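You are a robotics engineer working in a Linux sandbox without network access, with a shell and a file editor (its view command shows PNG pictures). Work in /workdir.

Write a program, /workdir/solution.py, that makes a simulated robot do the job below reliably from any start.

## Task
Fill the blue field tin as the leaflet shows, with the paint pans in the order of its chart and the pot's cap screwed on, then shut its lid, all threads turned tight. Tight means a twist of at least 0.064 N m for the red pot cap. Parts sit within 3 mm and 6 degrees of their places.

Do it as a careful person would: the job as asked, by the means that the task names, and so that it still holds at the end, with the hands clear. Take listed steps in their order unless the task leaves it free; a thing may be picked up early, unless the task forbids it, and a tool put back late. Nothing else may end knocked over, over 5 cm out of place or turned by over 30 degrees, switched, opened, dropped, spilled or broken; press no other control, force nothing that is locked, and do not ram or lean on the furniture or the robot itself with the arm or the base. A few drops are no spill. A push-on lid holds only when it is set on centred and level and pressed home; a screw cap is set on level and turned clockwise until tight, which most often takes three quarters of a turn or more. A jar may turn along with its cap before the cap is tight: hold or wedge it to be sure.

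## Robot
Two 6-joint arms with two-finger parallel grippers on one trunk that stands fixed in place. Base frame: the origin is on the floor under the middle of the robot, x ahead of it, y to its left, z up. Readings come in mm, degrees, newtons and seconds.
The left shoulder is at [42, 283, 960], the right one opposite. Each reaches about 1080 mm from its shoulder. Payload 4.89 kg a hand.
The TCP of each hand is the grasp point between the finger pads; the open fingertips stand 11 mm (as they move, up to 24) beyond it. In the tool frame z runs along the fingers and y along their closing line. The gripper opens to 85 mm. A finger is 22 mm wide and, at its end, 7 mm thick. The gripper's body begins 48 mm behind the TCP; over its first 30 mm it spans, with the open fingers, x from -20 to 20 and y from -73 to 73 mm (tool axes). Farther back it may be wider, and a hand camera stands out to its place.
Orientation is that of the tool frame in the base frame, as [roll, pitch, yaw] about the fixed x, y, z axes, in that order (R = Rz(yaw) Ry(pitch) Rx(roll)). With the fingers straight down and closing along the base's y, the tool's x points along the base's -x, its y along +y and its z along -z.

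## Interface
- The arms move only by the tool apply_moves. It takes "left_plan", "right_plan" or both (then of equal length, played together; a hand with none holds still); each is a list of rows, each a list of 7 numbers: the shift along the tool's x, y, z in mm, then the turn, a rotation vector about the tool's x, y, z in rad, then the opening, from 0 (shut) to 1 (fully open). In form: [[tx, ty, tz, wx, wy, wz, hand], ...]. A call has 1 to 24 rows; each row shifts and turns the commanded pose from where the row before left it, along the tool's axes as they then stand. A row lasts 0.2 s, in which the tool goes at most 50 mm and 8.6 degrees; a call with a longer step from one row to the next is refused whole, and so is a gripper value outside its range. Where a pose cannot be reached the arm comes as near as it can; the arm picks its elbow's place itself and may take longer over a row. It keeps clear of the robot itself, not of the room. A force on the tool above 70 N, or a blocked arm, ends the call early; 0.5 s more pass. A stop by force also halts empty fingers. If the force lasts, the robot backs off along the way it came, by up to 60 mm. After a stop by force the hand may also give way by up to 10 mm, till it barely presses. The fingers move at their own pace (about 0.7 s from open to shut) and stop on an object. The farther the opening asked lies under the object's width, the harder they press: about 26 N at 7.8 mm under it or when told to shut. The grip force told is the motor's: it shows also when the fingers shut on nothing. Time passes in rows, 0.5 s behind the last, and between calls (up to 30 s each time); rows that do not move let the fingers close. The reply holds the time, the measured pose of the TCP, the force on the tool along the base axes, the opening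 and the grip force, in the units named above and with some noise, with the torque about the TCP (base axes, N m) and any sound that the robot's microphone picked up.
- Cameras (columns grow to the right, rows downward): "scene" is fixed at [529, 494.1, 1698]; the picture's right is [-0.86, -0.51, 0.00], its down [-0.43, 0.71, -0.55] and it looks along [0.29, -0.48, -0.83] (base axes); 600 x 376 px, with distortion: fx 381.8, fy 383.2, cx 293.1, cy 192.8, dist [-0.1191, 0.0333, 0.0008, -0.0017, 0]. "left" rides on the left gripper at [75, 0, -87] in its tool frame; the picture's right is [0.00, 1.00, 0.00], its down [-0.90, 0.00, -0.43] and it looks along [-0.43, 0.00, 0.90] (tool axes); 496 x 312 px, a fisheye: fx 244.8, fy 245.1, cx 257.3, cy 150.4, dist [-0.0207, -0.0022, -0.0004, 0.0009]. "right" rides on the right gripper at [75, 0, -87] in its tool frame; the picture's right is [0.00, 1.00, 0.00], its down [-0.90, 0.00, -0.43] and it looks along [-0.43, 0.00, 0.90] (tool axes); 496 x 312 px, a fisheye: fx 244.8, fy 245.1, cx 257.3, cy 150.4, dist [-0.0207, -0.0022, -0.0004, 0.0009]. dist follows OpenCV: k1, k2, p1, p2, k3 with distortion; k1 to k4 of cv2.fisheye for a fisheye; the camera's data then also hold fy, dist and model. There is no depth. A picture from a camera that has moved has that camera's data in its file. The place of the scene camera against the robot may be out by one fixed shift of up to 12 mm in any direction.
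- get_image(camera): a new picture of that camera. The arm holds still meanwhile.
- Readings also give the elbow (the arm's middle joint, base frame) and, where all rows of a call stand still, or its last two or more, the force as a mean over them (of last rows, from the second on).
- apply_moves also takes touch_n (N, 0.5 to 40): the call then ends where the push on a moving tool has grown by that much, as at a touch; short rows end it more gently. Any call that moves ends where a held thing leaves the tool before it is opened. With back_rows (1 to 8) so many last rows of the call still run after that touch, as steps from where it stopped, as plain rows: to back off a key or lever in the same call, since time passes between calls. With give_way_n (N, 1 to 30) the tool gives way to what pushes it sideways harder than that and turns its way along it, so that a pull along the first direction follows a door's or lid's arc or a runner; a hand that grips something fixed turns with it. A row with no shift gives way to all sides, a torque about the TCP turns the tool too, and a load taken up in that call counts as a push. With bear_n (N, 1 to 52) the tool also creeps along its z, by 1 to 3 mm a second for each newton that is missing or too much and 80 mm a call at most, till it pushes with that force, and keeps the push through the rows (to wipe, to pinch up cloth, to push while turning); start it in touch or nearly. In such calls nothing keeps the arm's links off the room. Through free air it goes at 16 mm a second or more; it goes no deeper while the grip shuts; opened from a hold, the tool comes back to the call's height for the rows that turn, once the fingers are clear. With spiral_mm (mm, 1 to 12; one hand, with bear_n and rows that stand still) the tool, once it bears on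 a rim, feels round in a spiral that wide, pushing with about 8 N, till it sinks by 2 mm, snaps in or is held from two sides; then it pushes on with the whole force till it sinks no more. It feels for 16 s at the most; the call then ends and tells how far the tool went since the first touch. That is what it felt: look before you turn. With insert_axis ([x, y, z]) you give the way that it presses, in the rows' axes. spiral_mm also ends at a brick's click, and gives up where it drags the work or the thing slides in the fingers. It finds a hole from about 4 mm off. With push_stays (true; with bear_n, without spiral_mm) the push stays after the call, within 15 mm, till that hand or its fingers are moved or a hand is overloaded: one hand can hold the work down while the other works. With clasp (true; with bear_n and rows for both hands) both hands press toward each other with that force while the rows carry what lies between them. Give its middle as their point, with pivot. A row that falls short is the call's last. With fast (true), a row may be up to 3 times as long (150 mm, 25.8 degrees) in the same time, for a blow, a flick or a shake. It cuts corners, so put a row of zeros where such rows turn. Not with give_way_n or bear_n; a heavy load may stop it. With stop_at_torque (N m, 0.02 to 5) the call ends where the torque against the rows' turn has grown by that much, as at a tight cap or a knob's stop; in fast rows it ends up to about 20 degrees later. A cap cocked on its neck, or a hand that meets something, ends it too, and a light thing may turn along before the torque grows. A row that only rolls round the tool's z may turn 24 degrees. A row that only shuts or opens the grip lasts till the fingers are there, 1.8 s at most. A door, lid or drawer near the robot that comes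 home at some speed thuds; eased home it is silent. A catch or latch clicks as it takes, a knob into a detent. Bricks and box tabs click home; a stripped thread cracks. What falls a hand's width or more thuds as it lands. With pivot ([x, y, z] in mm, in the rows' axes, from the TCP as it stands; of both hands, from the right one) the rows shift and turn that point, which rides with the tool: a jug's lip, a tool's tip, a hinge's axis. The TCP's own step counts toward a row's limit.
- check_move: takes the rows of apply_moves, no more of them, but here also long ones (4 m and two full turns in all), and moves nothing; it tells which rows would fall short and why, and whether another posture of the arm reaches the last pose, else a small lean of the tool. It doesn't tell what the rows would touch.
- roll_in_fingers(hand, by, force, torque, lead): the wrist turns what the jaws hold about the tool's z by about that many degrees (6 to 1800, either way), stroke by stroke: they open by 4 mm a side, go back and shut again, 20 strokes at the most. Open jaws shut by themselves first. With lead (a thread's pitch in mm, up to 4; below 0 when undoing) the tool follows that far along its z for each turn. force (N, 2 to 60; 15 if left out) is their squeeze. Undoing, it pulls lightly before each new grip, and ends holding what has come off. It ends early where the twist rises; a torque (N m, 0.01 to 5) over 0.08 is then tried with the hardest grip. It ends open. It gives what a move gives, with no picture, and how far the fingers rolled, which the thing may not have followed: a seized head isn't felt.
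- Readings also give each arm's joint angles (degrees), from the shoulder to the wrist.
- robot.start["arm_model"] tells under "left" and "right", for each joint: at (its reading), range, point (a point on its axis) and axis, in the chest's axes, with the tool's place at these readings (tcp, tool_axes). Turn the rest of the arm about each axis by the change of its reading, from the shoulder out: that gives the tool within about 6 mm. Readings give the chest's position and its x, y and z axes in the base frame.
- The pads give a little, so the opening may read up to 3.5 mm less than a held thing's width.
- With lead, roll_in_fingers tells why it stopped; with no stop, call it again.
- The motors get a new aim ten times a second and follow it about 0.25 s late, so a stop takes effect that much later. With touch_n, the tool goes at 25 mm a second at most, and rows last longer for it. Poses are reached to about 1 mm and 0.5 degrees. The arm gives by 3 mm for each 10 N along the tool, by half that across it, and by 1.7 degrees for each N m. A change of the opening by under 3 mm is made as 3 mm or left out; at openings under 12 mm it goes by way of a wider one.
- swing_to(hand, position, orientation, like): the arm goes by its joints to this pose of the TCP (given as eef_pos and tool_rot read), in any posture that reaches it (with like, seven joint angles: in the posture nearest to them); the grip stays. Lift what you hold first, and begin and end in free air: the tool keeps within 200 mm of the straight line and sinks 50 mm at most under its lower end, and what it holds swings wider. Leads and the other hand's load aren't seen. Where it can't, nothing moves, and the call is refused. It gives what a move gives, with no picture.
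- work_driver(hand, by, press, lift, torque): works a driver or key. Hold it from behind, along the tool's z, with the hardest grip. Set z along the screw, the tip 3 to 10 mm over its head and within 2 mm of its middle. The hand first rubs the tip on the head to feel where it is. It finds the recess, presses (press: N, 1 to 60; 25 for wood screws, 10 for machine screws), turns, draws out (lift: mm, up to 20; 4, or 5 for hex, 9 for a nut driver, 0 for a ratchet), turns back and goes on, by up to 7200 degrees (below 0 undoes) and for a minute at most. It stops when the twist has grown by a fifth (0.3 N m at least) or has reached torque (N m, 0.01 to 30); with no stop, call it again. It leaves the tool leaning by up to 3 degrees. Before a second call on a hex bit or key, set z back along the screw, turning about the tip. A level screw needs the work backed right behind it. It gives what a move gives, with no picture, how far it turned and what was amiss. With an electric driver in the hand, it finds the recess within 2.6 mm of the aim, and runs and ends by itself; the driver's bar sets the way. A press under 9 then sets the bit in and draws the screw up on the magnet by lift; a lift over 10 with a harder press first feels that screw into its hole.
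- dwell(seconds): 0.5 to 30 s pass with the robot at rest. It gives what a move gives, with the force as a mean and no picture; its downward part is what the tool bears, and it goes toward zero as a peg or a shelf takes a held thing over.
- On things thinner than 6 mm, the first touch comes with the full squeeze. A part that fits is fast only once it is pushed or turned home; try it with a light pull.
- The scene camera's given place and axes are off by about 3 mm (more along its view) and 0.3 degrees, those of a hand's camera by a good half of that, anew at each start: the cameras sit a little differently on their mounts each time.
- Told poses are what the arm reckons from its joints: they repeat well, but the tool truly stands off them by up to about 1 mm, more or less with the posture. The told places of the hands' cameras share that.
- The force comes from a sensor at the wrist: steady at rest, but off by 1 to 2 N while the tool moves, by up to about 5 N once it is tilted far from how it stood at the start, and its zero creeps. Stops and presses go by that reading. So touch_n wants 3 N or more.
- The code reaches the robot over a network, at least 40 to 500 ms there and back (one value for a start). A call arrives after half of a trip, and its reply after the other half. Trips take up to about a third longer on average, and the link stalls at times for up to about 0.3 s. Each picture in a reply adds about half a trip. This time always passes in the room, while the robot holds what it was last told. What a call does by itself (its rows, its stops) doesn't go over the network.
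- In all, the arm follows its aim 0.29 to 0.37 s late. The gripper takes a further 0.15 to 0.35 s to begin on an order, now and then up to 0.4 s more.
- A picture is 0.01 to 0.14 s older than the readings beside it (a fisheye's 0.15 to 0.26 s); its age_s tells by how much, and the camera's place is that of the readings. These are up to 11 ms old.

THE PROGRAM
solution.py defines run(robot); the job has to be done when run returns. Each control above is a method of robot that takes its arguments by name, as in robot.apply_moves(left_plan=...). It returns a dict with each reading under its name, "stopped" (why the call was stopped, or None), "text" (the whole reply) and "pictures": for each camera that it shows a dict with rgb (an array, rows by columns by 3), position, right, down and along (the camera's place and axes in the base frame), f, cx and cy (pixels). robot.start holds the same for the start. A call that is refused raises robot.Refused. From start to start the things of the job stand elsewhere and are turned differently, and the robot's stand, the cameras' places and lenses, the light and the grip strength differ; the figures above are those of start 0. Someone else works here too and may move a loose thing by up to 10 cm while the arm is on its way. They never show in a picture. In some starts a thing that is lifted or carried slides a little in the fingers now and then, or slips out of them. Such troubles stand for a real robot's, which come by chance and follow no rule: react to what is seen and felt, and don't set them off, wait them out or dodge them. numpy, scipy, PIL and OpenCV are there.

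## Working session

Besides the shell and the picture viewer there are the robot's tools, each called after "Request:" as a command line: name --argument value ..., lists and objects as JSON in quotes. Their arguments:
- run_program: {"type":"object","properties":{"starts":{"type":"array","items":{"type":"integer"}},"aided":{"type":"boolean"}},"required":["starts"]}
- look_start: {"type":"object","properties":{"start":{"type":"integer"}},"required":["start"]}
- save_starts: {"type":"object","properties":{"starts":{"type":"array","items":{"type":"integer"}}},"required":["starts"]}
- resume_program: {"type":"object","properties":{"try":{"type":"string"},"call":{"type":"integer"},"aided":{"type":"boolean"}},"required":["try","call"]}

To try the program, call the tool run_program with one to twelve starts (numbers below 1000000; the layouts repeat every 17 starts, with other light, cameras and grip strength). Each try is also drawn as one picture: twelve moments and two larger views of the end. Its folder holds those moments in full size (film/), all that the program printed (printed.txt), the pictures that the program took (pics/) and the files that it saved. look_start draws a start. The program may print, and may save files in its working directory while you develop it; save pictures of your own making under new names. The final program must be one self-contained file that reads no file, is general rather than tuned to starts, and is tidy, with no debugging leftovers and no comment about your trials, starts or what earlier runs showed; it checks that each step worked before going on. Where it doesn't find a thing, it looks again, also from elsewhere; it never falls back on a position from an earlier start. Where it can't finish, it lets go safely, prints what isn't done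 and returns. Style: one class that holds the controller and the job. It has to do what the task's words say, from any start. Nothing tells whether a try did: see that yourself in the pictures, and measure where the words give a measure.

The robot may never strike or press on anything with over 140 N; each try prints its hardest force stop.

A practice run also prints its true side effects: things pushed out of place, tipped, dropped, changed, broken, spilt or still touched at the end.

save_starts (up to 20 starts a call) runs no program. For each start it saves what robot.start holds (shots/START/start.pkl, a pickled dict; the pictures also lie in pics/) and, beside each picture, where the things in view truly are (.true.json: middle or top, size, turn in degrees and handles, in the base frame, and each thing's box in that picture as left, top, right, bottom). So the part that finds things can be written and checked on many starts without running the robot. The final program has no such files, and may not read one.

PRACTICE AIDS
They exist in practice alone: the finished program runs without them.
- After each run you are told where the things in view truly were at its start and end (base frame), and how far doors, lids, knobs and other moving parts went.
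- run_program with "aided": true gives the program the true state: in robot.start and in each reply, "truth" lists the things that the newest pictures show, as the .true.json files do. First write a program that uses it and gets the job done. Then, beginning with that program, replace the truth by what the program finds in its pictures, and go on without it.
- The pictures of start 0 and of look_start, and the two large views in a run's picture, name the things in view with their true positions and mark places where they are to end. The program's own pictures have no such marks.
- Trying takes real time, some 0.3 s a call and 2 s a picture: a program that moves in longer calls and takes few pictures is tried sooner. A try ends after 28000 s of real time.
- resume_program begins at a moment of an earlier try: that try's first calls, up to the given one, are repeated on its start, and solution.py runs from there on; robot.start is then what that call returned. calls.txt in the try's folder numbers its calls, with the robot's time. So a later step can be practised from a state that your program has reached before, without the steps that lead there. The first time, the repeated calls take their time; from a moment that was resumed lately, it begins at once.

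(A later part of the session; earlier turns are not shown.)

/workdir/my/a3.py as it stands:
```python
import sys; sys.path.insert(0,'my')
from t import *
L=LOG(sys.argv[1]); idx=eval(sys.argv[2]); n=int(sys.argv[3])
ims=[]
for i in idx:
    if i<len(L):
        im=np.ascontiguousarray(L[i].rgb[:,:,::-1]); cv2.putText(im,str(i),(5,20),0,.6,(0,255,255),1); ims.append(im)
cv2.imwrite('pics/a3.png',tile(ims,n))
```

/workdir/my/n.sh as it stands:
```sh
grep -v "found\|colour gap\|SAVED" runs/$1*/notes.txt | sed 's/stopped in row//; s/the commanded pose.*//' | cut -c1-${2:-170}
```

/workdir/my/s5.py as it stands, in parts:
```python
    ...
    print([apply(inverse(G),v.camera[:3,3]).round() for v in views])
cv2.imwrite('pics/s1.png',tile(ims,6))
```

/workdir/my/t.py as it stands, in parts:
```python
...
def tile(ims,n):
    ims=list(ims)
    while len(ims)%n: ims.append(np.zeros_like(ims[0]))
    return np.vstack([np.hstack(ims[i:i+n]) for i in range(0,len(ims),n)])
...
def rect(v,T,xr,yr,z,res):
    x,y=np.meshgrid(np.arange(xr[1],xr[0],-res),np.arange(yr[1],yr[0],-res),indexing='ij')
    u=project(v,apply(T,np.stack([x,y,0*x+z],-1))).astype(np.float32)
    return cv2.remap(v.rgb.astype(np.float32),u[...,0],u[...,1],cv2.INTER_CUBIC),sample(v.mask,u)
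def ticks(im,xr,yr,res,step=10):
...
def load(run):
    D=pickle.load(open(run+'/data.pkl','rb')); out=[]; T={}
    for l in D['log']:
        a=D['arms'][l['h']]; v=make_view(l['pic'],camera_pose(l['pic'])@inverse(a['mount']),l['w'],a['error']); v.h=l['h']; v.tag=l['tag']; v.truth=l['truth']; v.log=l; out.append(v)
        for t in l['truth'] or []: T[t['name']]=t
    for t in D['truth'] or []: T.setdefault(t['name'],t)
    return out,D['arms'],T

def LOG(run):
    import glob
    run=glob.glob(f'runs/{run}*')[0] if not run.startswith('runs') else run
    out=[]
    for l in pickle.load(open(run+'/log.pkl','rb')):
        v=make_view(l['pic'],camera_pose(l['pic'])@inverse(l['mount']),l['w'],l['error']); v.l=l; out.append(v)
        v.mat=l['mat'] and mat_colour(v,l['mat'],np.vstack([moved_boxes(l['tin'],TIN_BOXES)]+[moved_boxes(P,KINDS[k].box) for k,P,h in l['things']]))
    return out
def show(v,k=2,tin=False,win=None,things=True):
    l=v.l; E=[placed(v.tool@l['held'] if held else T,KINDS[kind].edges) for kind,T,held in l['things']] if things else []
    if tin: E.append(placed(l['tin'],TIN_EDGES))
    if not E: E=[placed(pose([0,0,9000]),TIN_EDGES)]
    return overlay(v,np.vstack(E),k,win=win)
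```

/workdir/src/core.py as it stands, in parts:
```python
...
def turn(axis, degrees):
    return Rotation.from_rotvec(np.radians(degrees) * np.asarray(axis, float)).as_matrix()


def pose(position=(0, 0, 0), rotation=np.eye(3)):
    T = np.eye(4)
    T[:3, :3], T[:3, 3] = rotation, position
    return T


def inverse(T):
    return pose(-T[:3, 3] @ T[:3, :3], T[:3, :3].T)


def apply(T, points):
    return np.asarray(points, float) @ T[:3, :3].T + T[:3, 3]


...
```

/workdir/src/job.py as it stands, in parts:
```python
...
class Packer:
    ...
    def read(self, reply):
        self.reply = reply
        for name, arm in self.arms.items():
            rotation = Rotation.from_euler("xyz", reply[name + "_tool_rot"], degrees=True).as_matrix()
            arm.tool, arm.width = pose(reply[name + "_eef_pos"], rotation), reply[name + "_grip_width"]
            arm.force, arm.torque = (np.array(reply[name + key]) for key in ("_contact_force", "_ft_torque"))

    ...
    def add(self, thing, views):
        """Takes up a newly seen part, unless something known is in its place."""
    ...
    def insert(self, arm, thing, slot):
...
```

```bash
cd /workdir && grep "found" runs/021_start37*/notes.txt | head -20; sh my/n.sh 021_start37 150 | awk '/PLAN paint pan 6|check paint pan 5/{f=1} f' | head -24; python - <<'EOF'
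import pickle,glob
D=pickle.load(open(glob.glob('runs/021_start37*')[0]+'/log.pkl','rb'))
for i,l in enumerate(D):
    for t in l['truth'] or []:
        if 'blue' in t['name'] and 'pan' in t['name']: print(i,t)
print(D[20]['tin'][:3,3], D[25]['mat'])
EOF
```

```text
  43    66 p16  found pan [ 23.6 152.2   6.1] 0.00 0.79
  43    66 p16  found pan [ 76.8 222.4   6.1] 0.00 0.78
  43    66 p16  found pan [-35.5 289.8   6.1] 0.00 0.75
  43    66 p16  found pan [ -9.5 222.4   6.1] 0.00 0.76
  43    66 p16  found brush [114.  239.7  11.3] 0.54 0.77
  43    66 p16  found dish [-47.6 386.3   3.2] 15.52 0.80
  43    66 p16  found pan [ 40.9 398.7  -1.9] 0.00 0.69
  43    66 p16  found pan [-59.7 190.7   6.1] 0.00 0.71
  43    66 p16  found sponge [ 11.7 317.3   7.6] 0.00 0.84
  43    66 p16  found pot [  -2.3 -366.8   12. ] 0.00 0.85
  43    66 p16  found pan [  79.3 -336.8    6.5] 0.00 0.75
  43    66 p16  found pan [ 142.  -397.3   -1.5] 0.00 0.77
  43    66 p16  found pan [ -69.4 -320.     6.5] 0.00 0.85
  43    66 p16  found pan [  93.4 -247.4    6.5] 0.00 0.66
  43    66 p16  found pan [  27.2 -159.3    6.5] 0.00 0.59
  43    66 p16  found cap [ 123.1 -160.2    6. ] 0.00 0.82
  74   123 p24  found pot [  -2.3 -366.8   12. ] 0.00 0.86
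  74   123 p24  found pan [ 142.  -397.4   -1.5] 0.00 0.80
  74   123 p24  found pan [  79.2 -336.8    6.5] 0.01 0.78
  74   123 p24  found pan [ -69.4 -319.9    6.5] 0.00 0.87
 223   343 p50  check paint pan 5 0.91 [ 0.2 -0.3  1.6 10.  -0.2  0.2]
 228   357 p52  close look 0.95  10.83 [-1.1  0.6 -0.1  0.8  0.3 -0.7]
 228   357 p52  PLAN paint pan 5 right True 6.90  [-0.8 -0.2  0.  89.8] [-10.   -0.    0.  -89.8] 38.00 [-0.1  0.  25.3]
 230   362 p53  close look 0.88  11.05 [ 0.1 -0.1  0.5  0.2 -0.  -0.1]
 234   368 p53  gripped 29.90 20.40 [ 0.   0.2  0.5 -0.4  0.2  0.1]
 236   369 p54  held 0.64 [-1.1  0.  -0.1  0.  -2.8 -0.3]
 239   376 p55  held 0.65 [ 0.2  0.  -0.2  0.  -0.8 -0.3]
 239   376 p55  tin 0.78 [ 1.2  0.  -0.1]
 245   385 p55  pressed [0.3 0.3 0.7] [0.5 0.4 0.2] [-2.8  0.3 13.3] [-10.   6.   2.] -90.42
 252   398 p57  tin 0.69 [ 0.2 -0.1  0.1]
 252   398 p57  check paint pan 5 0.87 [-0.4 -0.3  0.1 -0.5  0.1 -0.2]
 254   402 p58  tin 0.89 [-0.2  0.3 -0. ]
 264   419 p63  close look 0.00  32.92 [0. 0. 0. 0. 0. 0.]
 264   419 p63  SETBACK the paint pan 6 is not where it was
 267   424 p64  tin 0.90 [-0.  -0.2 -0. ]
 277   438 p69  tin 0.73 [0.3 0.  0. ]
 277   438 p69  new spot None
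 280   446 p70  tin 0.92 [-1.3 -0.   0.1]
 289   465 p74  tin 0.89 [1.1 0.4 0.4]
 301   488 p80  close look 0.00  33.29 [0. 0. 0. 0. 0. 0.]
 301   488 p80  SETBACK the paint pan 6 is not where it was
 304   493 p81  tin 0.90 [ 0.  -0.4 -0.5]
 316   516 p87  close look 0.00  33.29 [0. 0. 0. 0. 0. 0.]
 316   516 p87  SETBACK the paint pan 6 is not where it was
15 {'name': 'blue paint pan', 'centre': [952.0, 7.0, 760.0], 'size': [19.0, 30.0, 13.0], 'yaw': -160.0, 'tilt': 34, 'foot_top_z': [749.0, 770.0]}
16 {'name': 'blue paint pan', 'centre': [952.0, 7.0, 760.0], 'size': [19.0, 30.0, 13.0], 'yaw': -160.0, 'tilt': 34, 'foot_top_z': [749.0, 770.0]}
23 {'name': 'blue paint pan', 'centre': [952.0, 7.0, 760.0], 'size': [19.0, 30.0, 13.0], 'yaw': -160.0, 'tilt': 34, 'foot_top_z': [749.0, 770.0]}
24 {'name': 'blue paint pan', 'centre': [952.0, 7.0, 760.0], 'size': [19.0, 30.0, 13.0], 'yaw': -160.0, 'tilt': 34, 'foot_top_z': [749.0, 770.0]}
60 {'name': 'blue paint pan', 'centre': [952.0, 7.0, 760.0], 'size': [19.0, 30.0, 13.0], 'yaw': -161.0, 'tilt': 32, 'foot_top_z': [749.0, 770.0]}
61 {'name': 'blue paint pan', 'centre': [952.0, 7.0, 760.0], 'size': [19.0, 30.0, 13.0], 'yaw': -161.0, 'tilt': 32, 'foot_top_z': [749.0, 770.0]}
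66 {'name': 'blue paint pan', 'centre': [952.0, 7.0, 760.0], 'size': [19.0, 30.0, 13.0], 'yaw': -161.0, 'tilt': 32, 'foot_top_z': [749.0, 770.0]}
67 {'name': 'blue paint pan', 'centre': [952.0, 7.0, 760.0], 'size': [19.0, 30.0, 13.0], 'yaw': -161.0, 'tilt': 32, 'foot_top_z': [749.0, 770.0]}
77 {'name': 'blue paint pan', 'centre': [952.0, 7.0, 760.0], 'size': [19.0, 30.0, 13.0], 'yaw': -161.0, 'tilt': 32, 'foot_top_z': [749.0, 770.0]}
84 {'name': 'blue paint pan', 'centre': [952.0, 7.0, 760.0], 'size': [19.0, 30.0, 13.0], 'yaw': -161.0, 'tilt': 32, 'foot_top_z': [749.0, 770.0]}
91 {'name': 'blue paint pan', 'centre': [952.0, 7.0, 760.0], 'size': [19.0, 30.0, 13.0], 'yaw': -161.0, 'tilt': 32, 'foot_top_z': [749.0, 770.0]}
98 {'name': 'blue paint pan', 'centre': [952.0, 7.0, 760.0], 'size': [19.0, 30.0, 13.0], 'yaw': -161.0, 'tilt': 32, 'foot_top_z': [749.0, 770.0]}
105 {'name': 'blue paint pan', 'centre': [952.0, 7.0, 760.0], 'size': [19.0, 30.0, 13.0], 'yaw': -161.0, 'tilt': 32, 'foot_top_z': [749.0, 770.0]}
112 {'name': 'blue paint pan', 'centre': [952.0, 7.0, 760.0], 'size': [19.0, 30.0, 13.0], 'yaw': -161.0, 'tilt': 32, 'foot_top_z': [749.0, 770.0]}
119 {'name': 'blue paint pan', 'centre': [952.0, 7.0, 760.0], 'size': [19.0, 30.0, 13.0], 'yaw': -161.0, 'tilt': 32, 'foot_top_z': [749.0, 770.0]}
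126 {'name': 'blue paint pan', 'centre': [952.0, 7.0, 760.0], 'size': [19.0, 30.0, 13.0], 'yaw': -161.0, 'tilt': 32, 'foot_top_z': [749.0, 770.0]}
133 {'name': 'blue paint pan', 'centre': [952.0, 7.0, 760.0], 'size': [19.0, 30.0, 13.0], 'yaw': -161.0, 'tilt': 32, 'foot_top_z': [749.0, 770.0]}
140 {'name': 'blue paint pan', 'centre': [952.0, 7.0, 760.0], 'size': [19.0, 30.0, 13.0], 'yaw': -161.0, 'tilt': 32, 'foot_top_z': [749.0, 770.0]}
147 {'name': 'blue paint pan', 'centre': [952.0, 7.0, 760.0], 'size': [19.0, 30.0, 13.0], 'yaw': -161.0, 'tilt': 32, 'foot_top_z': [749.0, 770.0]}
154 {'name': 'blue paint pan', 'centre': [952.0, 7.0, 760.0], 'size': [19.0, 30.0, 13.0], 'yaw': -161.0, 'tilt': 32, 'foot_top_z': [749.0, 770.0]}
161 {'name': 'blue paint pan', 'centre': [952.0, 7.0, 760.0], 'size': [19.0, 30.0, 13.0], 'yaw': -161.0, 'tilt': 32, 'foot_top_z': [749.0, 770.0]}
168 {'name': 'blue paint pan', 'centre': [952.0, 7.0, 760.0], 'size': [19.0, 30.0, 13.0], 'yaw': -161.0, 'tilt': 32, 'foot_top_z': [749.0, 770.0]}
[787.19528819  44.18202969 757.9546158 ] namespace(pose=array([[ 9.99999500e-01, -1.00021706e-03, -4.44537315e-06,
         8.26259305e+02],
       [ 1.00021706e-03,  9.99999500e-01, -8.92998147e-08,
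         4.43689722e+01],
       [ 4.44546025e-06,  8.48534320e-08,  1.00000000e+00,
         7.57954616e+02],
       [ 0.00000000e+00,  0.00000000e+00,  0.00000000e+00,
         1.00000000e+00]]), half=array([112.49315178, 369.89815891]))
```

```bash
cd /workdir && sh my/n.sh 021_start42 170 | awk '/check paint pan 5/{f=1} f' | head -50; python - <<'EOF'
import pickle,glob
D=pickle.load(open(glob.glob('runs/021_start42*')[0]+'/log.pkl','rb'))
last=None
for i,l in enumerate(D):
    for t in l['truth'] or []:
        if 'blue' in t['name'] and 'pan' in t['name'] and t!=last: print(i,t); last=t
print(D[20]['tin'][:3,3], D[25]['mat'])
EOF
```

```text
 190   341 p45  check paint pan 5 0.86 [-0.4 -0.6  0.4  0.2  0.3 -0.1]
 195   356 p47  close look 0.64  23.29 [-0.2  0.7  0.1  0.2 -0.6  0.4]
 195   356 p47  PLAN paint pan 6 right False 14.12  [28.6  9.7 -0.  61.2] [  0. -30.   0.   0.] 27.00 [ 3.9  0.  26. ]
 198   380 p48  close look 0.41  23.26 [ 0.  -0.   0.   0.1 -0.3  0. ]
 198   380 p48  SETBACK the paint pan 6 is not where it was
 201   388 p49  tin 0.80 [-0.3 -0.4 -0.2]
 211   407 p54  close look 0.80  175.39 [-0.3  0.4  0.1  1.2 -0.5 -0.4]
 211   407 p54  PLAN paint pan 6 right False 13.39  [42.6  0.5 -0.  85. ] [ 0. 20. -0. -0.] 44.00 [ 4.2  0.  23.8]
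 214   423 p55  close look 0.71  176.17 [-0.  -0.   0.1  0.8 -0.4  0.1]
 216   427 p55  SETBACK the right hand did not get through:  5 (right hand): the force on the tool changed by as much as was asked; 
 219   434 p56  tin 0.80 [0.2 0.  0.1]
 229   453 p61  close look 0.88  169.90 [ 0.3  0.4  0.1  0.1 -1.2 -0.6]
 229   453 p61  PLAN paint pan 6 right False 11.00  [30.6  1.6 -0.  86.2] [ 0. 20. -0. -0.] 44.00 [ 0.2  0.  23.8]
 232   469 p62  close look 0.76  172.93 [-0.2  0.1  0.4 -3.6  0.5 -0.5]
 237   476 p62  gripped 30.50 21.20 [-0.7  0.2 -0.3  0.1 -0.2  0.1]
 239   478 p63  held 0.23 [ 5.3 -0.   3.4  0.   1.1 -0.3]
 239   478 p63  SETBACK the part is not between the fingers as it should be
 250   500 p64  tin 0.81 [-0.1 -0.1  0. ]
 261   520 p69  tin 0.75 [0.5 0.4 0.2]
 261   520 p69  new spot None
 263   525 p70  tin 0.93 [-0.2  0.3 -0.2]
 272   545 p74  tin 0.81 [-0.6 -0.9 -0.1]
 285   572 p80  tin 0.77 [0.6 0.6 0.1]
 285   572 p80  new spot None
 287   576 p81  tin 0.91 [-0.2  0.1 -0. ]
 298   607 p86  tin 0.82 [ 0.  -0.5 -0.2]
 311   635 p92  tin 0.76 [0.3 0.3 0.3]
 311   635 p92  new spot None
 313   640 p93  tin 0.92 [-0.2  0.2 -0.1]
 324   669 p98  tin 0.82 [-0.3 -0.8 -0.1]
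 335   689 p103 tin 0.76 [0.4 0.7 0.2]
 335   689 p103 new spot None
 337   694 p104 tin 0.90 [ 0.2 -0.  -0.1]
 347   717 p109 close look 0.22  39.53 [ 1.2 -2.6  0.9  2.4  2.  -1.6]
 347   717 p109 SETBACK the paint pan 6 is not where it was
 350   723 p110 tin 0.92 [-0.4  0.3  0. ]
 360   742 p115 tin 0.76 [-0.  -0.3  0.1]
 360   742 p115 new spot None
 363   750 p116 tin 0.79 [-0.2 -0.4 -0.1]
Traceback (most recent call last):
  File "solution.py", line 1481, in run
    job = Packer(spy); job.run()
                       ~~~~~~~^^
  File "solution.py", line 1441, in run
    self.fill(slot)
    ~~~~~~~~~^^^^^^
  File "solution.py", line 1398, in fill
<run_path>.Setback: the paint pan 6 could not be put in

0 {'name': 'blue paint pan', 'centre': [848.0, -139.0, 761.0], 'size': [19.0, 30.0, 13.0], 'yaw': 153.0, 'tilt': 23, 'foot_top_z': [749.0, 773.0]}
29 {'name': 'blue paint pan', 'centre': [849.0, -139.0, 761.0], 'size': [19.0, 30.0, 13.0], 'yaw': 154.0, 'tilt': 23, 'foot_top_z': [749.0, 773.0]}
39 {'name': 'blue paint pan', 'centre': [849.0, -139.0, 761.0], 'size': [19.0, 30.0, 13.0], 'yaw': 155.0, 'tilt': 23, 'foot_top_z': [749.0, 772.0]}
48 {'name': 'blue paint pan', 'centre': [880.0, -222.0, 756.0], 'size': [19.0, 30.0, 13.0], 'yaw': -178.0, 'tilt': 0, 'foot_top_z': [750.0, 763.0]}
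[687.26483736  -5.1828901  758.00391131] namespace(pose=array([[ 9.99969903e-01, -7.75844751e-03, -4.07834204e-07,
         7.27911278e+02],
       [ 7.75844751e-03,  9.99969903e-01,  1.28393161e-06,
        -5.52540520e+00],
       [ 3.97860613e-07, -1.28705713e-06,  1.00000000e+00,
         7.58003911e+02],
       [ 0.00000000e+00,  0.00000000e+00,  0.00000000e+00,
         1.00000000e+00]]), half=array([113.30137978, 371.0000957 ]))
```

Request:
save_starts --starts '[37,42,35,39]'

```text
shots/37: start.pkl, pics/000_scene.true.json, pics/000_right.true.json, pics/000_left.true.json
shots/42: start.pkl, pics/000_scene.true.json, pics/000_right.true.json, pics/000_left.true.json
shots/35: start.pkl, pics/000_scene.true.json, pics/000_right.true.json, pics/000_left.true.json
shots/39: start.pkl, pics/000_scene.true.json, pics/000_right.true.json, pics/000_left.true.json
```

```bash
cd /workdir && ls runs shots | tr '\n' ' '
```

```text
runs: 002_start2 003_start0 004_start14 005_start14 006_start14 007_start0 007_start16 007_start7 008_start14 009_start14 010_start14 011_start14 012_start14 013_start17 013_start20 013_start21 013_start23 013_start24 013_start25 013_start27 013_start32 013_start33 014_start17 014_start31 015_start17 016_start17 016_start21 016_start22 016_start31 017_start31 018_start31 019_start17 020_start31 021_start35 021_start36 021_start37 021_start39 021_start42 021_start44  shots: 0 1 10 11 12 13 14 15 16 2 3 35 37 39 4 42 5 6 7 8 9 
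```

```bash
cd /workdir && cat > my/mv.py <<'EOF'
import pickle,glob,json,sys,os,numpy as np
def start_truth(s):
    T={}
    for c in (s,s%17):
        for f in glob.glob(f'shots/{c}/pics/*.true.json'):
            d=json.load(open(f)); d=d if isinstance(d,list) else d.get('things',d)
            for t in d: T.setdefault(t['name'],t)
    return T
for d in sorted(glob.glob('runs/*')):
    if not any(d.startswith('runs/'+a) for a in sys.argv[1:]): continue
    if not os.path.exists(d+'/log.pkl'): continue
    s=int(d.split('start')[1]); D=pickle.load(open(d+'/log.pkl','rb')); last={n:(-1,t) for n,t in start_truth(s).items() if 'centre' in t}
    tin=[l['tin'] for l in D if l['tin'] is not None][-1]
    touched=set()
    for i,l in enumerate(D):
        for t in l.get('truth') or []:
            if 'centre' not in t: continue
            c=np.array(t['centre'])
            if c[2]>783: touched.add(t['name'])
            if t['name'] in last and t['name'] not in touched:
                j,o=last[t['name']]; dist=np.linalg.norm(c-o['centre'])
                if dist>8 and (np.abs(c[:2]-tin[:2,3])>[62,116]).any() or dist>8 and 'tin' in t['name']: print(d[5:],'L%d'%(s%17),t['name'],'p%d->%d'%(j,i),(np.array(o['centre'])-tin[:3,3]).round(),(c-tin[:3,3]).round(),'%.0f'%dist,'tilt',o.get('tilt'),t.get('tilt'),'yaw',o.get('yaw'),t.get('yaw'),'tin x %.0f'%tin[0,3])
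            last[t['name']]=(i,t)
EOF
python my/mv.py 01 02
```

```text
021_start39 L5 blue field tin p1->2 [ 5. 62. 10.] [-1. -2. 10.] 64 tilt 0 0 yaw -90.0 -84.0 tin x 783
021_start42 L8 blue paint pan p47->48 [ 160. -132.    3.] [ 191. -215.   -2.] 89 tilt 23 0 yaw 155.0 -178.0 tin x 689
021_start44 L10 blue paint pan p48->49 [  21. -264.    6.] [  30. -184.    6.] 81 tilt 0 0 yaw -111.0 -110.0 tin x 741
```

```bash
cd /workdir && cat > my/mv2.py <<'EOF'
import sys; sys.argv=sys.argv[:1]
exec(open('my/mv.py').read())
def st(c):
    T={}
    for f in glob.glob(f'shots/{c}/pics/*.true.json'):
        d=json.load(open(f)); d=d if isinstance(d,list) else d.get('things',d)
        for t in d: T.setdefault(t['name'],t)
    return T
for c in list(range(17))+[37,42,35,39]:
    T=st(c); tin=T.get('blue field tin'); m=np.array(tin['centre']) if tin else 0
    out=[]
    for n,t in T.items():
        if 'centre' in t and 'tin' not in n and 'mat' not in n and 'leaf' not in n:
            d=np.array(t['centre'])-m
            if t.get('tilt',0)>3 or t['foot_top_z'][0]<755 or abs(d[1])<150: out.append('%s(%d,%d) t%d z%d'%(n.split()[0],d[0],d[1],t.get('tilt',0),t['foot_top_z'][0]))
    print(c,m,len(T),'blue paint pan' in T,' '.join(out))
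EOF
python my/mv2.py
```

```text
0 [788. -55. 769.] 16 True orange(33,380) t33 z749 brown(-17,-384) t90 z750 small(-56,383) t16 z749 little(117,389) t0 z750
1 [788.  -5. 769.] 16 True yellow(84,-392) t0 z750 orange(78,388) t0 z750 small(-1,400) t0 z750
2 [738. -55. 769.] 16 True green(12,-395) t0 z750 beige(-8,391) t0 z750 small(65,395) t0 z750
3 [788.  45. 769.] 16 False pink(42,398) t0 z750 green(141,-398) t0 z750 little(-47,386) t15 z748 blue(114,240) t90 z764
4 [738. -55. 769.] 16 True yellow(45,-381) t39 z749 orange(47,148) t0 z758 purple(-65,143) t0 z758 little(-58,398) t0 z750
5 [788.  95. 769.] 16 True yellow(-34,-394) t0 z750 black(76,398) t0 z750
6 [738.  45. 769.] 16 True blue(-5,-388) t0 z750 green(53,-398) t0 z750 small(73,388) t0 z750 square(-61,-387) t13 z750 blue(114,240) t90 z764
7 [ 788. -105.  769.] 16 True grey(75,-384) t18 z750 little(110,397) t0 z750
8 [688.  -5. 769.] 16 True blue(160,-134) t23 z749 grey(20,-381) t0 z750 black(-16,384) t31 z749 little(116,378) t21 z749
9 [ 738. -105.  769.] 16 True orange(91,385) t0 z750 green(31,-390) t0 z750
10 [ 738. -105.  769.] 16 True red(92,-136) t0 z758 square(47,-384) t14 z750
11 [863. -15. 769.] 16 True teal(-129,398) t0 z750 brown(-69,-147) t0 z758 grey(-141,-380) t0 z750 small(19,407) t0 z750
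12 [788.  95. 769.] 16 True teal(13,396) t0 z750 green(54,-399) t0 z750 little(65,400) t0 z750
13 [688. -55. 769.] 16 True orange(-49,400) t0 z750 pink(2,397) t0 z750 green(-52,-396) t0 z750 grey(116,-384) t0 z750
14 [638.  -5. 769.] 16 True blue(54,-385) t15 z750 teal(3,389) t0 z750
15 [788.  45. 769.] 16 True purple(-39,383) t17 z750 blue(32,-399) t0 z750 teal(43,394) t0 z750
16 [ 688. -105.  769.] 16 True red(-63,-378) t38 z749 blue(113,-384) t16 z750 teal(119,379) t35 z749 small(-42,387) t28 z749
37 [788.  45. 769.] 16 False pink(42,398) t0 z750 green(141,-398) t0 z750 little(-47,386) t15 z748 blue(114,240) t90 z764
42 [688.  -5. 769.] 16 True blue(160,-134) t23 z749 grey(20,-381) t0 z750 black(-16,384) t31 z749 little(116,378) t21 z749
35 [788.  -5. 769.] 16 True yellow(84,-392) t0 z750 orange(78,388) t0 z750 small(-1,400) t0 z750
39 [788.  95. 769.] 16 True yellow(-34,-394) t0 z750 black(76,398) t0 z750
```

```bash
cd /workdir && python my/a3.py 021_start37 '[0,15,60,61,62,63]' 3 && python - <<'EOF'
import cv2,glob
a=cv2.imread('pics/a3.png'); f=cv2.imread(sorted(glob.glob('runs/021_start37/film/*'))[0]); print(f.shape)
f=cv2.resize(f,(1488,int(f.shape[0]*1488/f.shape[1])))
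import numpy as np
cv2.imwrite('pics/a3.png',np.vstack([a,f[100:800]]))
EOF
```

```text
(400, 640, 3)
```

View /workdir/pics/a3.png

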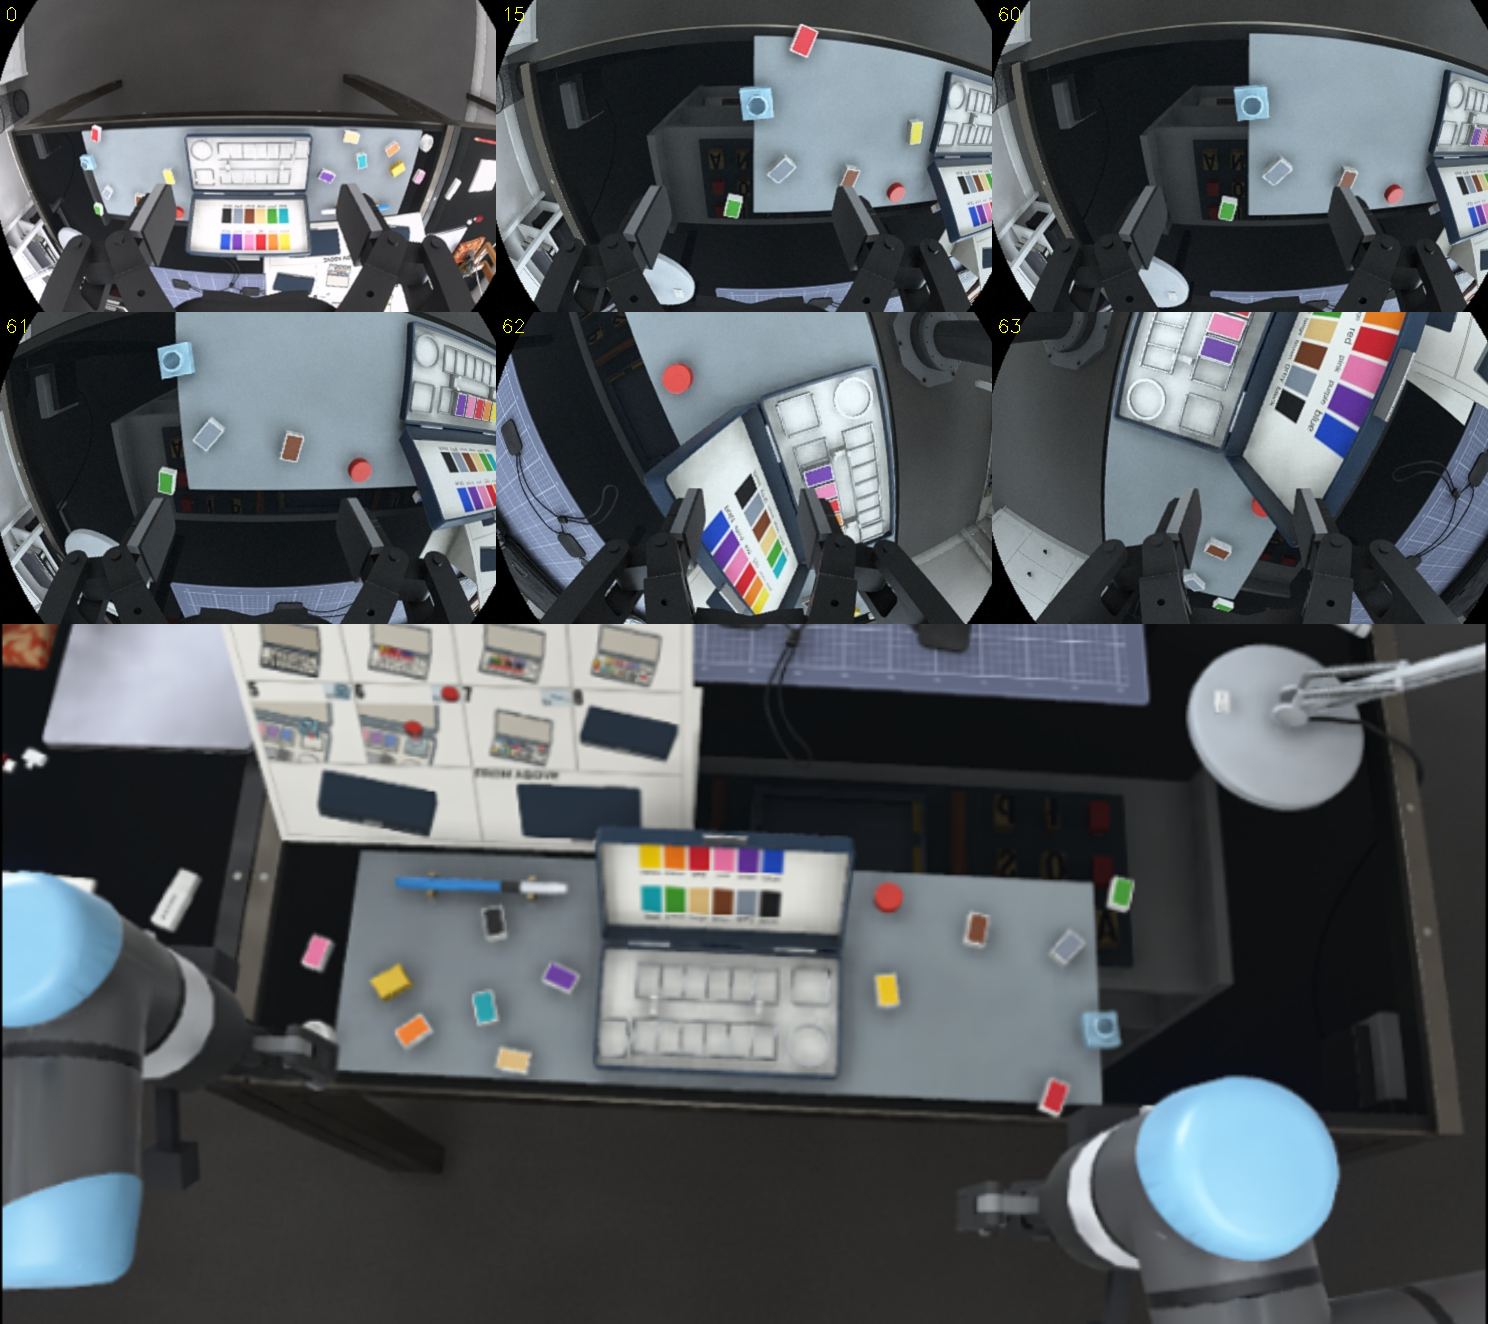

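```bash
cd /workdir && cat > my/s1.py <<'EOF'
import sys; sys.path.insert(0,'my')
from t import *
L=LOG(sys.argv[1]); ims=[]
for i in eval(sys.argv[2]):
    v=L[i]; l=v.l
    P=np.array(eval(sys.argv[3]),float)
    im=np.ascontiguousarray(show(v,4,win=(P,int(sys.argv[4])))); cv2.putText(im,str(i),(5,20),0,.6,(0,255,255),1); ims.append(im)
cv2.imwrite('pics/s1.png',tile(ims,int(sys.argv[5])))
EOF
python my/s1.py 021_start42 '[48,50,51,52,53,54,55,60,61,62,63,67]' '[880,-222,756]' 45 4; grep -n "found" runs/021_start42/notes.txt | awk '$3=="p52"||$3=="p59"||$3=="p67"||$4=="p52"||$4=="p59"||$4=="p67"' | cut -c1-100; python my/a3.py 021_start42 '[46,47,48,52,63,67]' 3
```

```text
117: 207   396 p52  found pot [ 124.1 -340.7   12. ] 0.01 0.74
118: 207   396 p52  found pan [  20.4 -379.2    0.4] 174.23 0.77
119: 207   396 p52  found pan [ -62.5 -151.4    6.5] 0.00 0.61
120: 207   396 p52  found pan [  75.3 -217.6    6.5] 0.00 0.58
121: 207   396 p52  found cap [160.6 -78.    3.4] 24.75 0.91
132: 225   442 p59  found pan [  19.9 -379.4    1.1] 169.51 0.87
133: 225   442 p59  found pot [ 123.5 -340.9   12. ] 0.00 0.72
134: 225   442 p59  found pan [  74.8 -217.5    6.5] 0.00 0.59
135: 225   442 p59  found pan [ -62.9 -151.2    6.5] 0.00 0.63
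136: 225   442 p59  found cap [160.8 -78.    2.9] 22.70 0.90
149: 256   508 p67  found pan [  19.6 -327.7    6.5] 0.01 0.76
150: 256   508 p67  found pot [ 123.2 -341.2   12. ] 0.01 0.76
151: 256   508 p67  found pan [  74.9 -217.8    6.5] 0.00 0.62
152: 256   508 p67  found pan [ -63.  -151.2    6.5] 0.00 0.63
153: 256   508 p67  found cap [160.3 -78.4   3.4] 25.53 0.95
```

View /workdir/pics/s1.png

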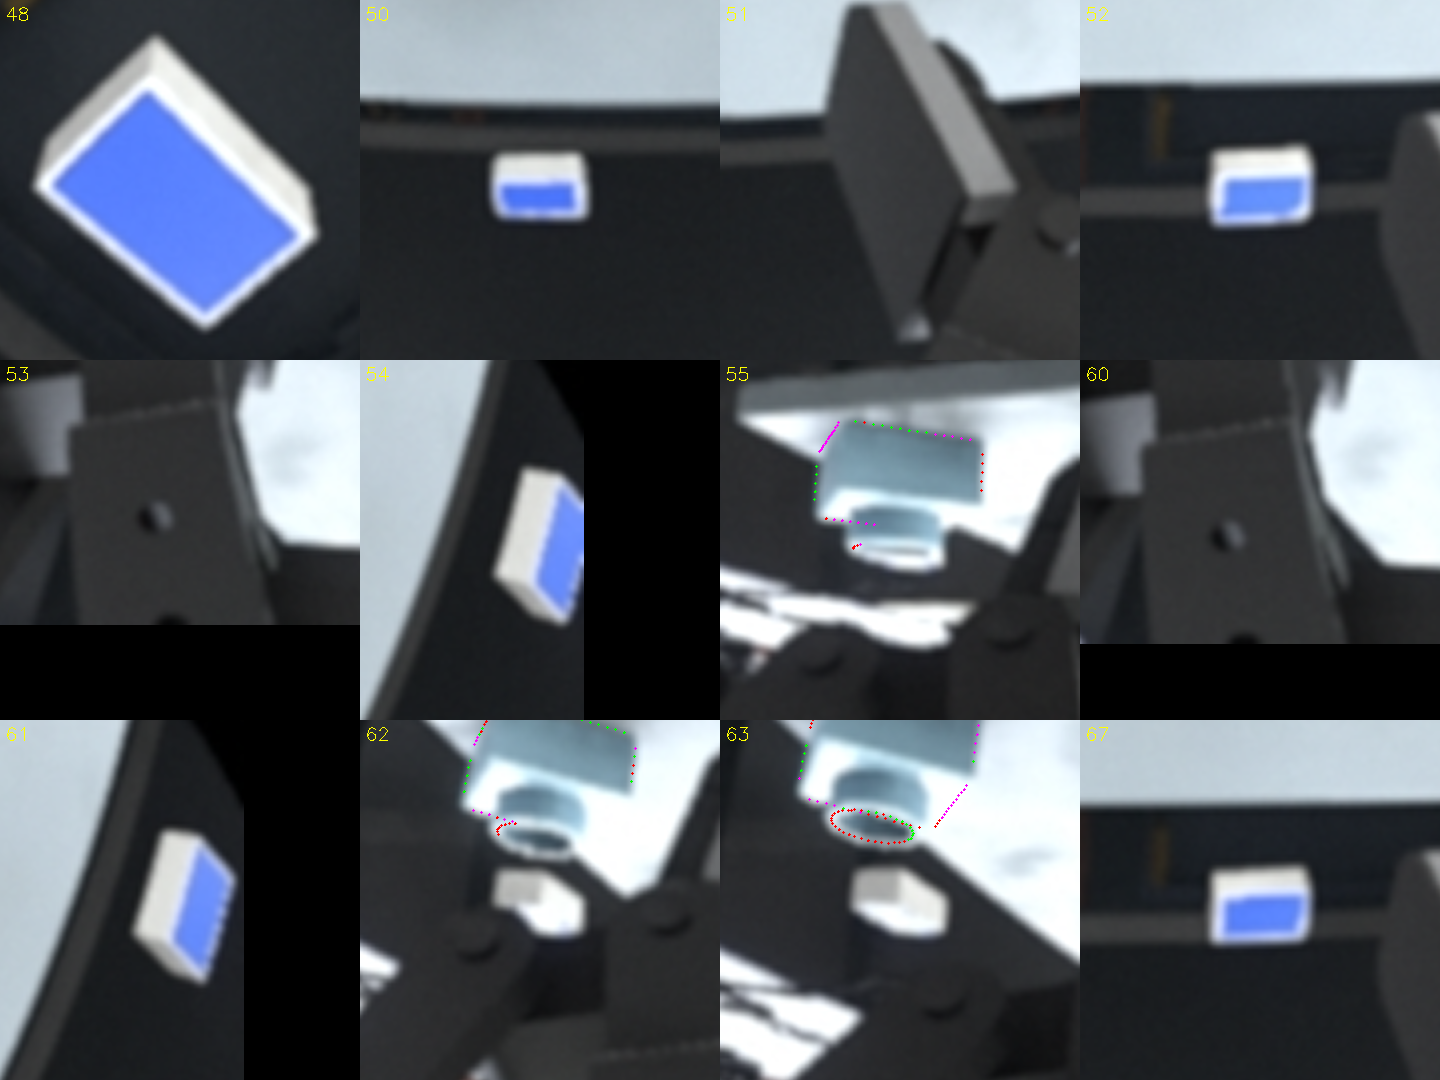

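View /workdir/pics/a3.png

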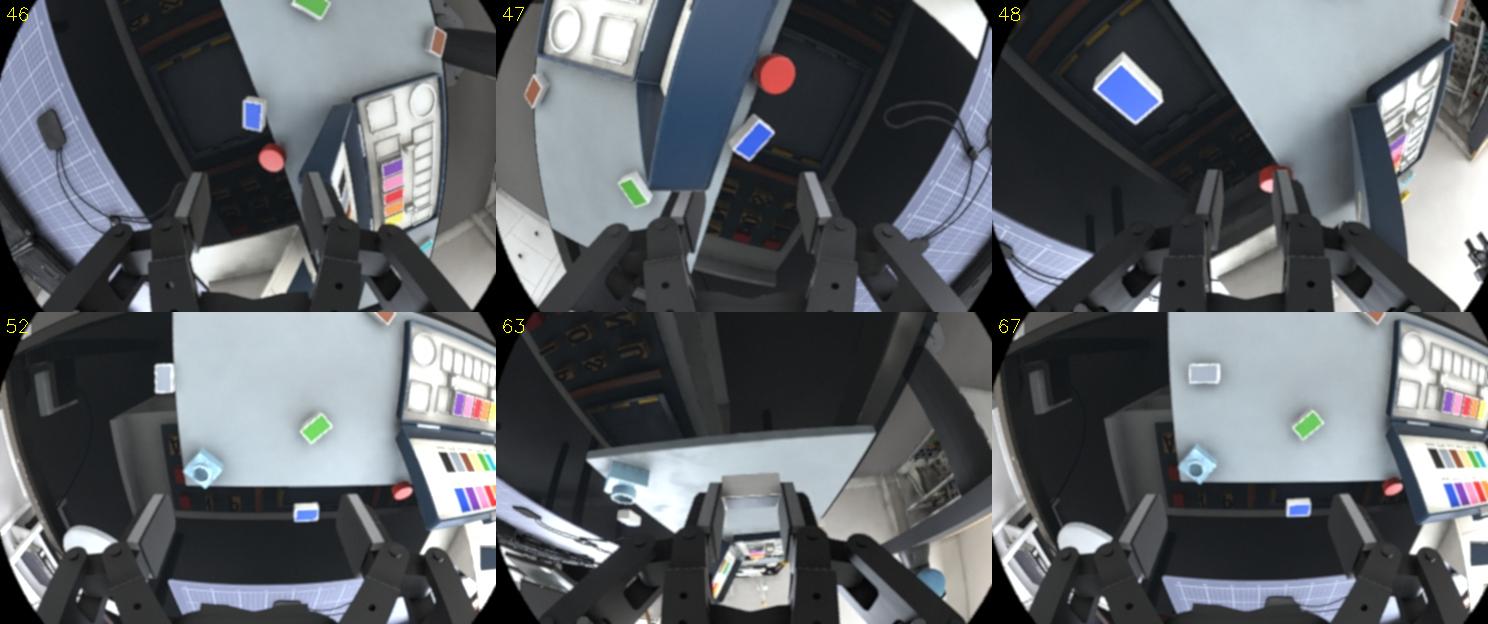

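```bash
cd /workdir && ls -t my | head -40 | tr '\n' ' '; echo; grep -l "lid" my/x*.py runs/*/notes.txt 2>/dev/null; for f in $(grep -l "lid" my/x*.py); do echo "== $f"; cat $f; done; grep -n "lid" runs/019*/notes.txt runs/020*/notes.txt runs/017*/notes.txt | cut -c1-200 | head -40; sed -n '/^def lid_boxes/,/^$/p' src/core.py
```

```text
s1.py mv2.py mv.py s7.py s6.py s5.py s4.py s3.py s2.py e6.py a5.py e5.py e4.py t.py x4.py e3.py a3.py x3.py a4.py e2.py e1.py job_016.py core_016.py x2.py x1.py a2.py a1.py a.png n.sh ed.py d4.py rows24.pkl rows17.pkl d3.py d2.py d1.py cal2.py tinmean.npy cal.pkl cal1.py 
my/x3.py
runs/019_start17/notes.txt
runs/021_start39/notes.txt
== my/x3.py
def _exp(j):
    j.leaflet=j.fixtures[2:3]
    for a in j.arms.values(): a.force=a.torque=np.zeros(3)
    j.shut_lid()
RESUME=('/workdir/runs/016_start17/state/558.pkl',558,_exp)
runs/019_start17/notes.txt:1: 560   963 p-1  lid [-0.5  0.2 -0.3]
runs/019_start17/notes.txt:2: 562   967 p0   lid [-0.4  0.3 -0.2]
runs/019_start17/notes.txt:3: 564   970 p1   lid True [ 0.5  0.5 -0.2]
runs/019_start17/notes.txt:4: 566   973 p2   lid True [-0.1  0.  -0.4]
runs/019_start17/notes.txt:5: 568   975 p3   lid True [-0.7  0.7 -0.2]
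runs/019_start17/notes.txt:6: 570   979 p4   lid True [-0.5  1.1 -1.3]
runs/019_start17/notes.txt:7: 572   981 p5   lid True [-0.7  0.3 -0.8]
runs/019_start17/notes.txt:9: 574   984 p6   lid True [ 0.1  0.9 -1. ]
runs/019_start17/notes.txt:10: 576   986 p7   lid [ 0.3  0.4 -1.2]
runs/019_start17/notes.txt:11: 581   998 p9   lid touch [-0.9 -0.2 -0.5] [-0.3  1.1  0.8]
runs/019_start17/notes.txt:12: 582  1000 p9   lid press [-0.9 -0.2 -0.5] [-1.4  0.7  4.3]
runs/019_start17/notes.txt:13: 583  1003 p9   lid press [-0.8 -0.1 -0.6] [-2.8 -0.1 10. ]
runs/019_start17/notes.txt:14: 584  1005 p9   lid press [-0.8 -0.2 -0.7] [-2.9  1.  19.4]
runs/019_start17/notes.txt:15: 585  1008 p9   lid press [-0.9 -0.3 -0.5] [0.6 2.5 3.9]
def lid_boxes(T):
    return [box(-124, -1, -116.5, 116.5, 19.5, 22.5, T), box(-124, -1, 113, 116.5, 0, 22.5, T),
            box(-124, -1, -116.5, -113, 0, 22.5, T), box(-127, -120, -116.5, 116.5, -4, 22.5, T),
            box(-4.5, 1.5, -116.5, 116.5, -1.5, 22.5, T)]
```

```bash
cd /workdir && grep -n "def shut_lid" -A22 runs/019_start17/solution.py | cut -c1-190; python my/a3.py 019_start17 '[0,1,2,3,4,5]' 3; ls runs/021_start37/state runs/021_start42/state
```

```text
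1320:    def shut_lid(self):
1321-        """Takes the lid's edge loosely between the jaws, eases it down and presses it home."""
1322-        arm = min(self.arms.values(), key=lambda a: np.linalg.norm(a.shoulder - self.tin[:3, 3]))
1323-        self.use(arm)
1324-        path = [self.tin @ lid_hold(a, arm.side) for a in (*np.linspace(LID_OPEN + 5, 65, 9), 55, 47, 39, 31, 22, 17, 12, 8, 4, 1.5)]
1325-        arm.opening = LID_JAWS
1326-        self.travel(arm, backed_off(path[0], 55))
1327-        self.note("lid", arm.force); self.look(arm)  #dev
1328-        self.go(arm, path[0], step=5, touch_n=6)
1329-        self.note("lid", arm.force); self.look(arm)  #dev
1330-        for k in range(0, len(path) - 1, 3):  #dev
1331-            r = self.play(arm, [T for a, b in zip(path[k:k + 3], path[k + 1:]) for T in between(a, b, 6, 4)], touch_n=10)
1332-            self.note("lid", r, arm.force); self.look(arm)  #dev
1333-        self.go(arm, shifted(arm.aim, -25 * self.tin[:3, 0]), step=4)
1334-        self.note("lid", arm.force); self.look(arm)  #dev
1335-        spot = self.tin @ downward([-45, 0, LID_TOP + fingertip(0)])
1336-        self.go(arm, shifted(arm.aim, 60 * Z))
1337-        arm.opening = 0
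1338-        self.go(arm, shifted(spot, 50 * Z), rest=2)
1339-        self.look(arm)  #dev
1340-        self.move(arm, shifted(spot, -6 * Z), step=3, touch_n=3)
1341-        self.note("lid touch", arm.tool[:3, 3] - spot[:3, 3], arm.force)  #dev
1342-        for press in (4, 10, 20, 4):
runs/021_start37/state:
122.pkl
145.pkl
168.pkl
252.pkl
98.pkl

runs/021_start42/state:
113.pkl
136.pkl
166.pkl
190.pkl
74.pkl
```

View /workdir/pics/a3.png

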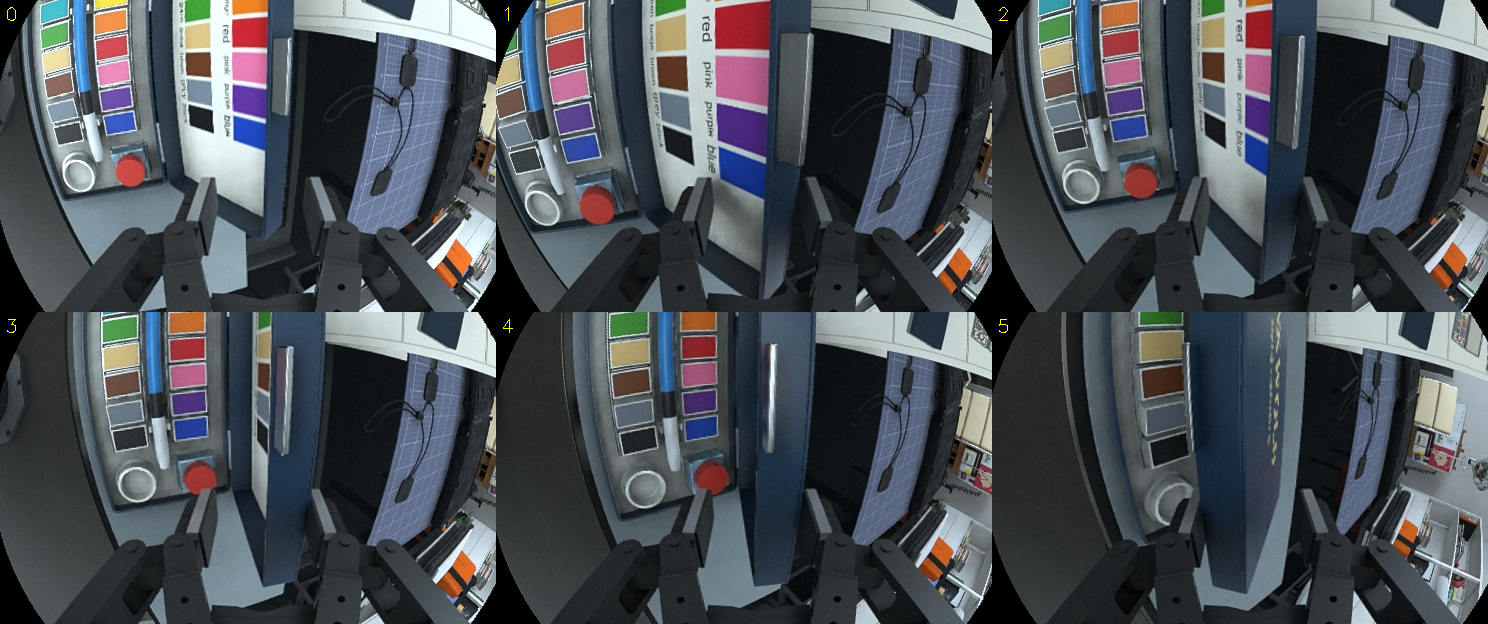

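```bash
cd /workdir && grep -h -i "stiff\|step \|stroke\|tight\|crack" runs/016*/notes.txt runs/017*/notes.txt runs/018*/notes.txt | cut -c1-150 | head -70; for r in 010 011 012; do echo == $r; grep -i "torq\|tight\|twist" runs/$r*/printed.txt | cut -c1-140 | head -12; done
```

```text
 513   863 p103 stroke [ 27.8 -87.3  51.5] 151.80 [0.7, -0.5, 8.6] [-0.2, 0.0, -0.01] None
 519   880 p103 stroke [ 29.5 -86.6  46.1] 158.40 [-3.6, 1.8, 7.6] [-0.18, 0.07, 0.0] None
 525   896 p103 stroke [ 29.7 -88.   47.2] 158.10 [-1.2, 0.8, 6.5] [-0.16, -0.02, 0.0] None
 531   911 p103 stroke [ 29.1 -88.   48. ] 60.70 [-2.0, 1.3, 1.7] [-0.16, -0.01, -0.12] stopped in row 11 (right hand): the torque grew by the amount 
 537   920 p103 stroke [ 29.3 -88.4  48.4] 5.00 [-1.3, 0.7, 1.0] [-0.18, -0.12, -0.15] stopped in row 3 (right hand): the torque grew by the amount as
 608   879 p113 stroke [ 30.5 -87.1  51.4] 151.80 [-3.1, 1.6, 8.0] [0.04, 0.02, 0.05] None
 614   896 p113 stroke [ 29.6 -86.5  46.8] 158.40 [-0.2, 0.3, 7.7] [0.01, -0.1, 0.03] None
 619   910 p113 stroke [ 29.6 -86.6  46.7] 158.70 [-0.3, 0.6, 6.4] [-0.09, 0.04, 0.02] None
 625   924 p113 stroke [ 29.8 -86.7  48.1] 67.40 [-0.6, -0.3, -0.5] [-0.01, -0.19, 0.02] stopped in row 11 (right hand): the torque grew by the amount
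 630   931 p113 stroke [ 29.9 -86.3  48.3] 4.50 [-0.3, -0.4, 0.0] [0.1, -0.09, -0.09] stopped in row 3 (right hand): the torque grew by the amount ask
 515   749 p101 stroke [ 27.9 -88.4  50.9] 151.81 [1.2, 0.1, 7.8] [0.02, 0.05, 0.01] None
 521   764 p101 stroke [ 28.9 -87.   46.5] 158.00 [-0.5, 0.7, 7.9] [0.12, -0.03, 0.01] None
 527   780 p101 stroke [ 28.8 -88.5  46.7] 158.40 [-1.2, 1.1, 8.8] [-0.01, 0.02, 0.03] None
 533   792 p101 stroke [ 27.9 -87.9  47.6] 60.30 [-0.8, -0.8, 0.4] [0.01, 0.08, -0.11] stopped in row 11 (right hand): the torque grew by the amount a
 537   799 p101 stroke [ 28.5 -88.4  48.3] 3.20 [0.1, -0.4, 1.3] [0.04, -0.01, -0.1] stopped in row 3 (right hand): the torque grew by the amount aske
== 010
== 011
== 012
```

```bash
cd /workdir && cat > my/s8.py <<'EOF'
import sys,glob; sys.path.insert(0,'my')
from t import *
ims=[]
for s in (35,36,37,39,42,44):
    run='021_start%d'%s; L=LOG(run); st=pickle.load(open(sorted(glob.glob(f'runs/{run}/state/*'))[0],'rb'))
    mat=st['mat']; lf=st['leaflet']
    for b in lf:
        c=apply(inverse(mat.pose),b[:3]); print(s,'leaflet y',c[1]-b[13],c[1]+b[13],'tin',apply(inverse(mat.pose),st['tin'][:3,3]))
    slope=mat.pose@pose([mat.half[0]+16,0,-8],turn(Y,-52))
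    im,_=rect(L[0],slope,(-40,300),(-520,520),0,1.5); ims.append(ticks(im,(-40,300),(-520,520),1.5,50))
cv2.imwrite('pics/s1.png',tile(ims,2))
EOF
python my/s8.py
```

```text
35 leaflet y 169.9999999999999 499.9999999999999 tin [-40.22   0.82  -0.  ]
36 leaflet y 169.99999954560593 499.99999954560593 tin [-37.77   0.63   0.  ]
37 leaflet y 160.0000000339095 500.0000000339095 tin [-39.81   0.47   0.  ]
39 leaflet y -10.00000138395231 499.9999986160477 tin [-45.23 -64.97   0.  ]
42 leaflet y 169.99999927693545 499.99999927693545 tin [-39.13  -0.81   0.  ]
44 leaflet y 170.0000000000001 500.0000000000001 tin [-40.55   0.24   0.  ]
```

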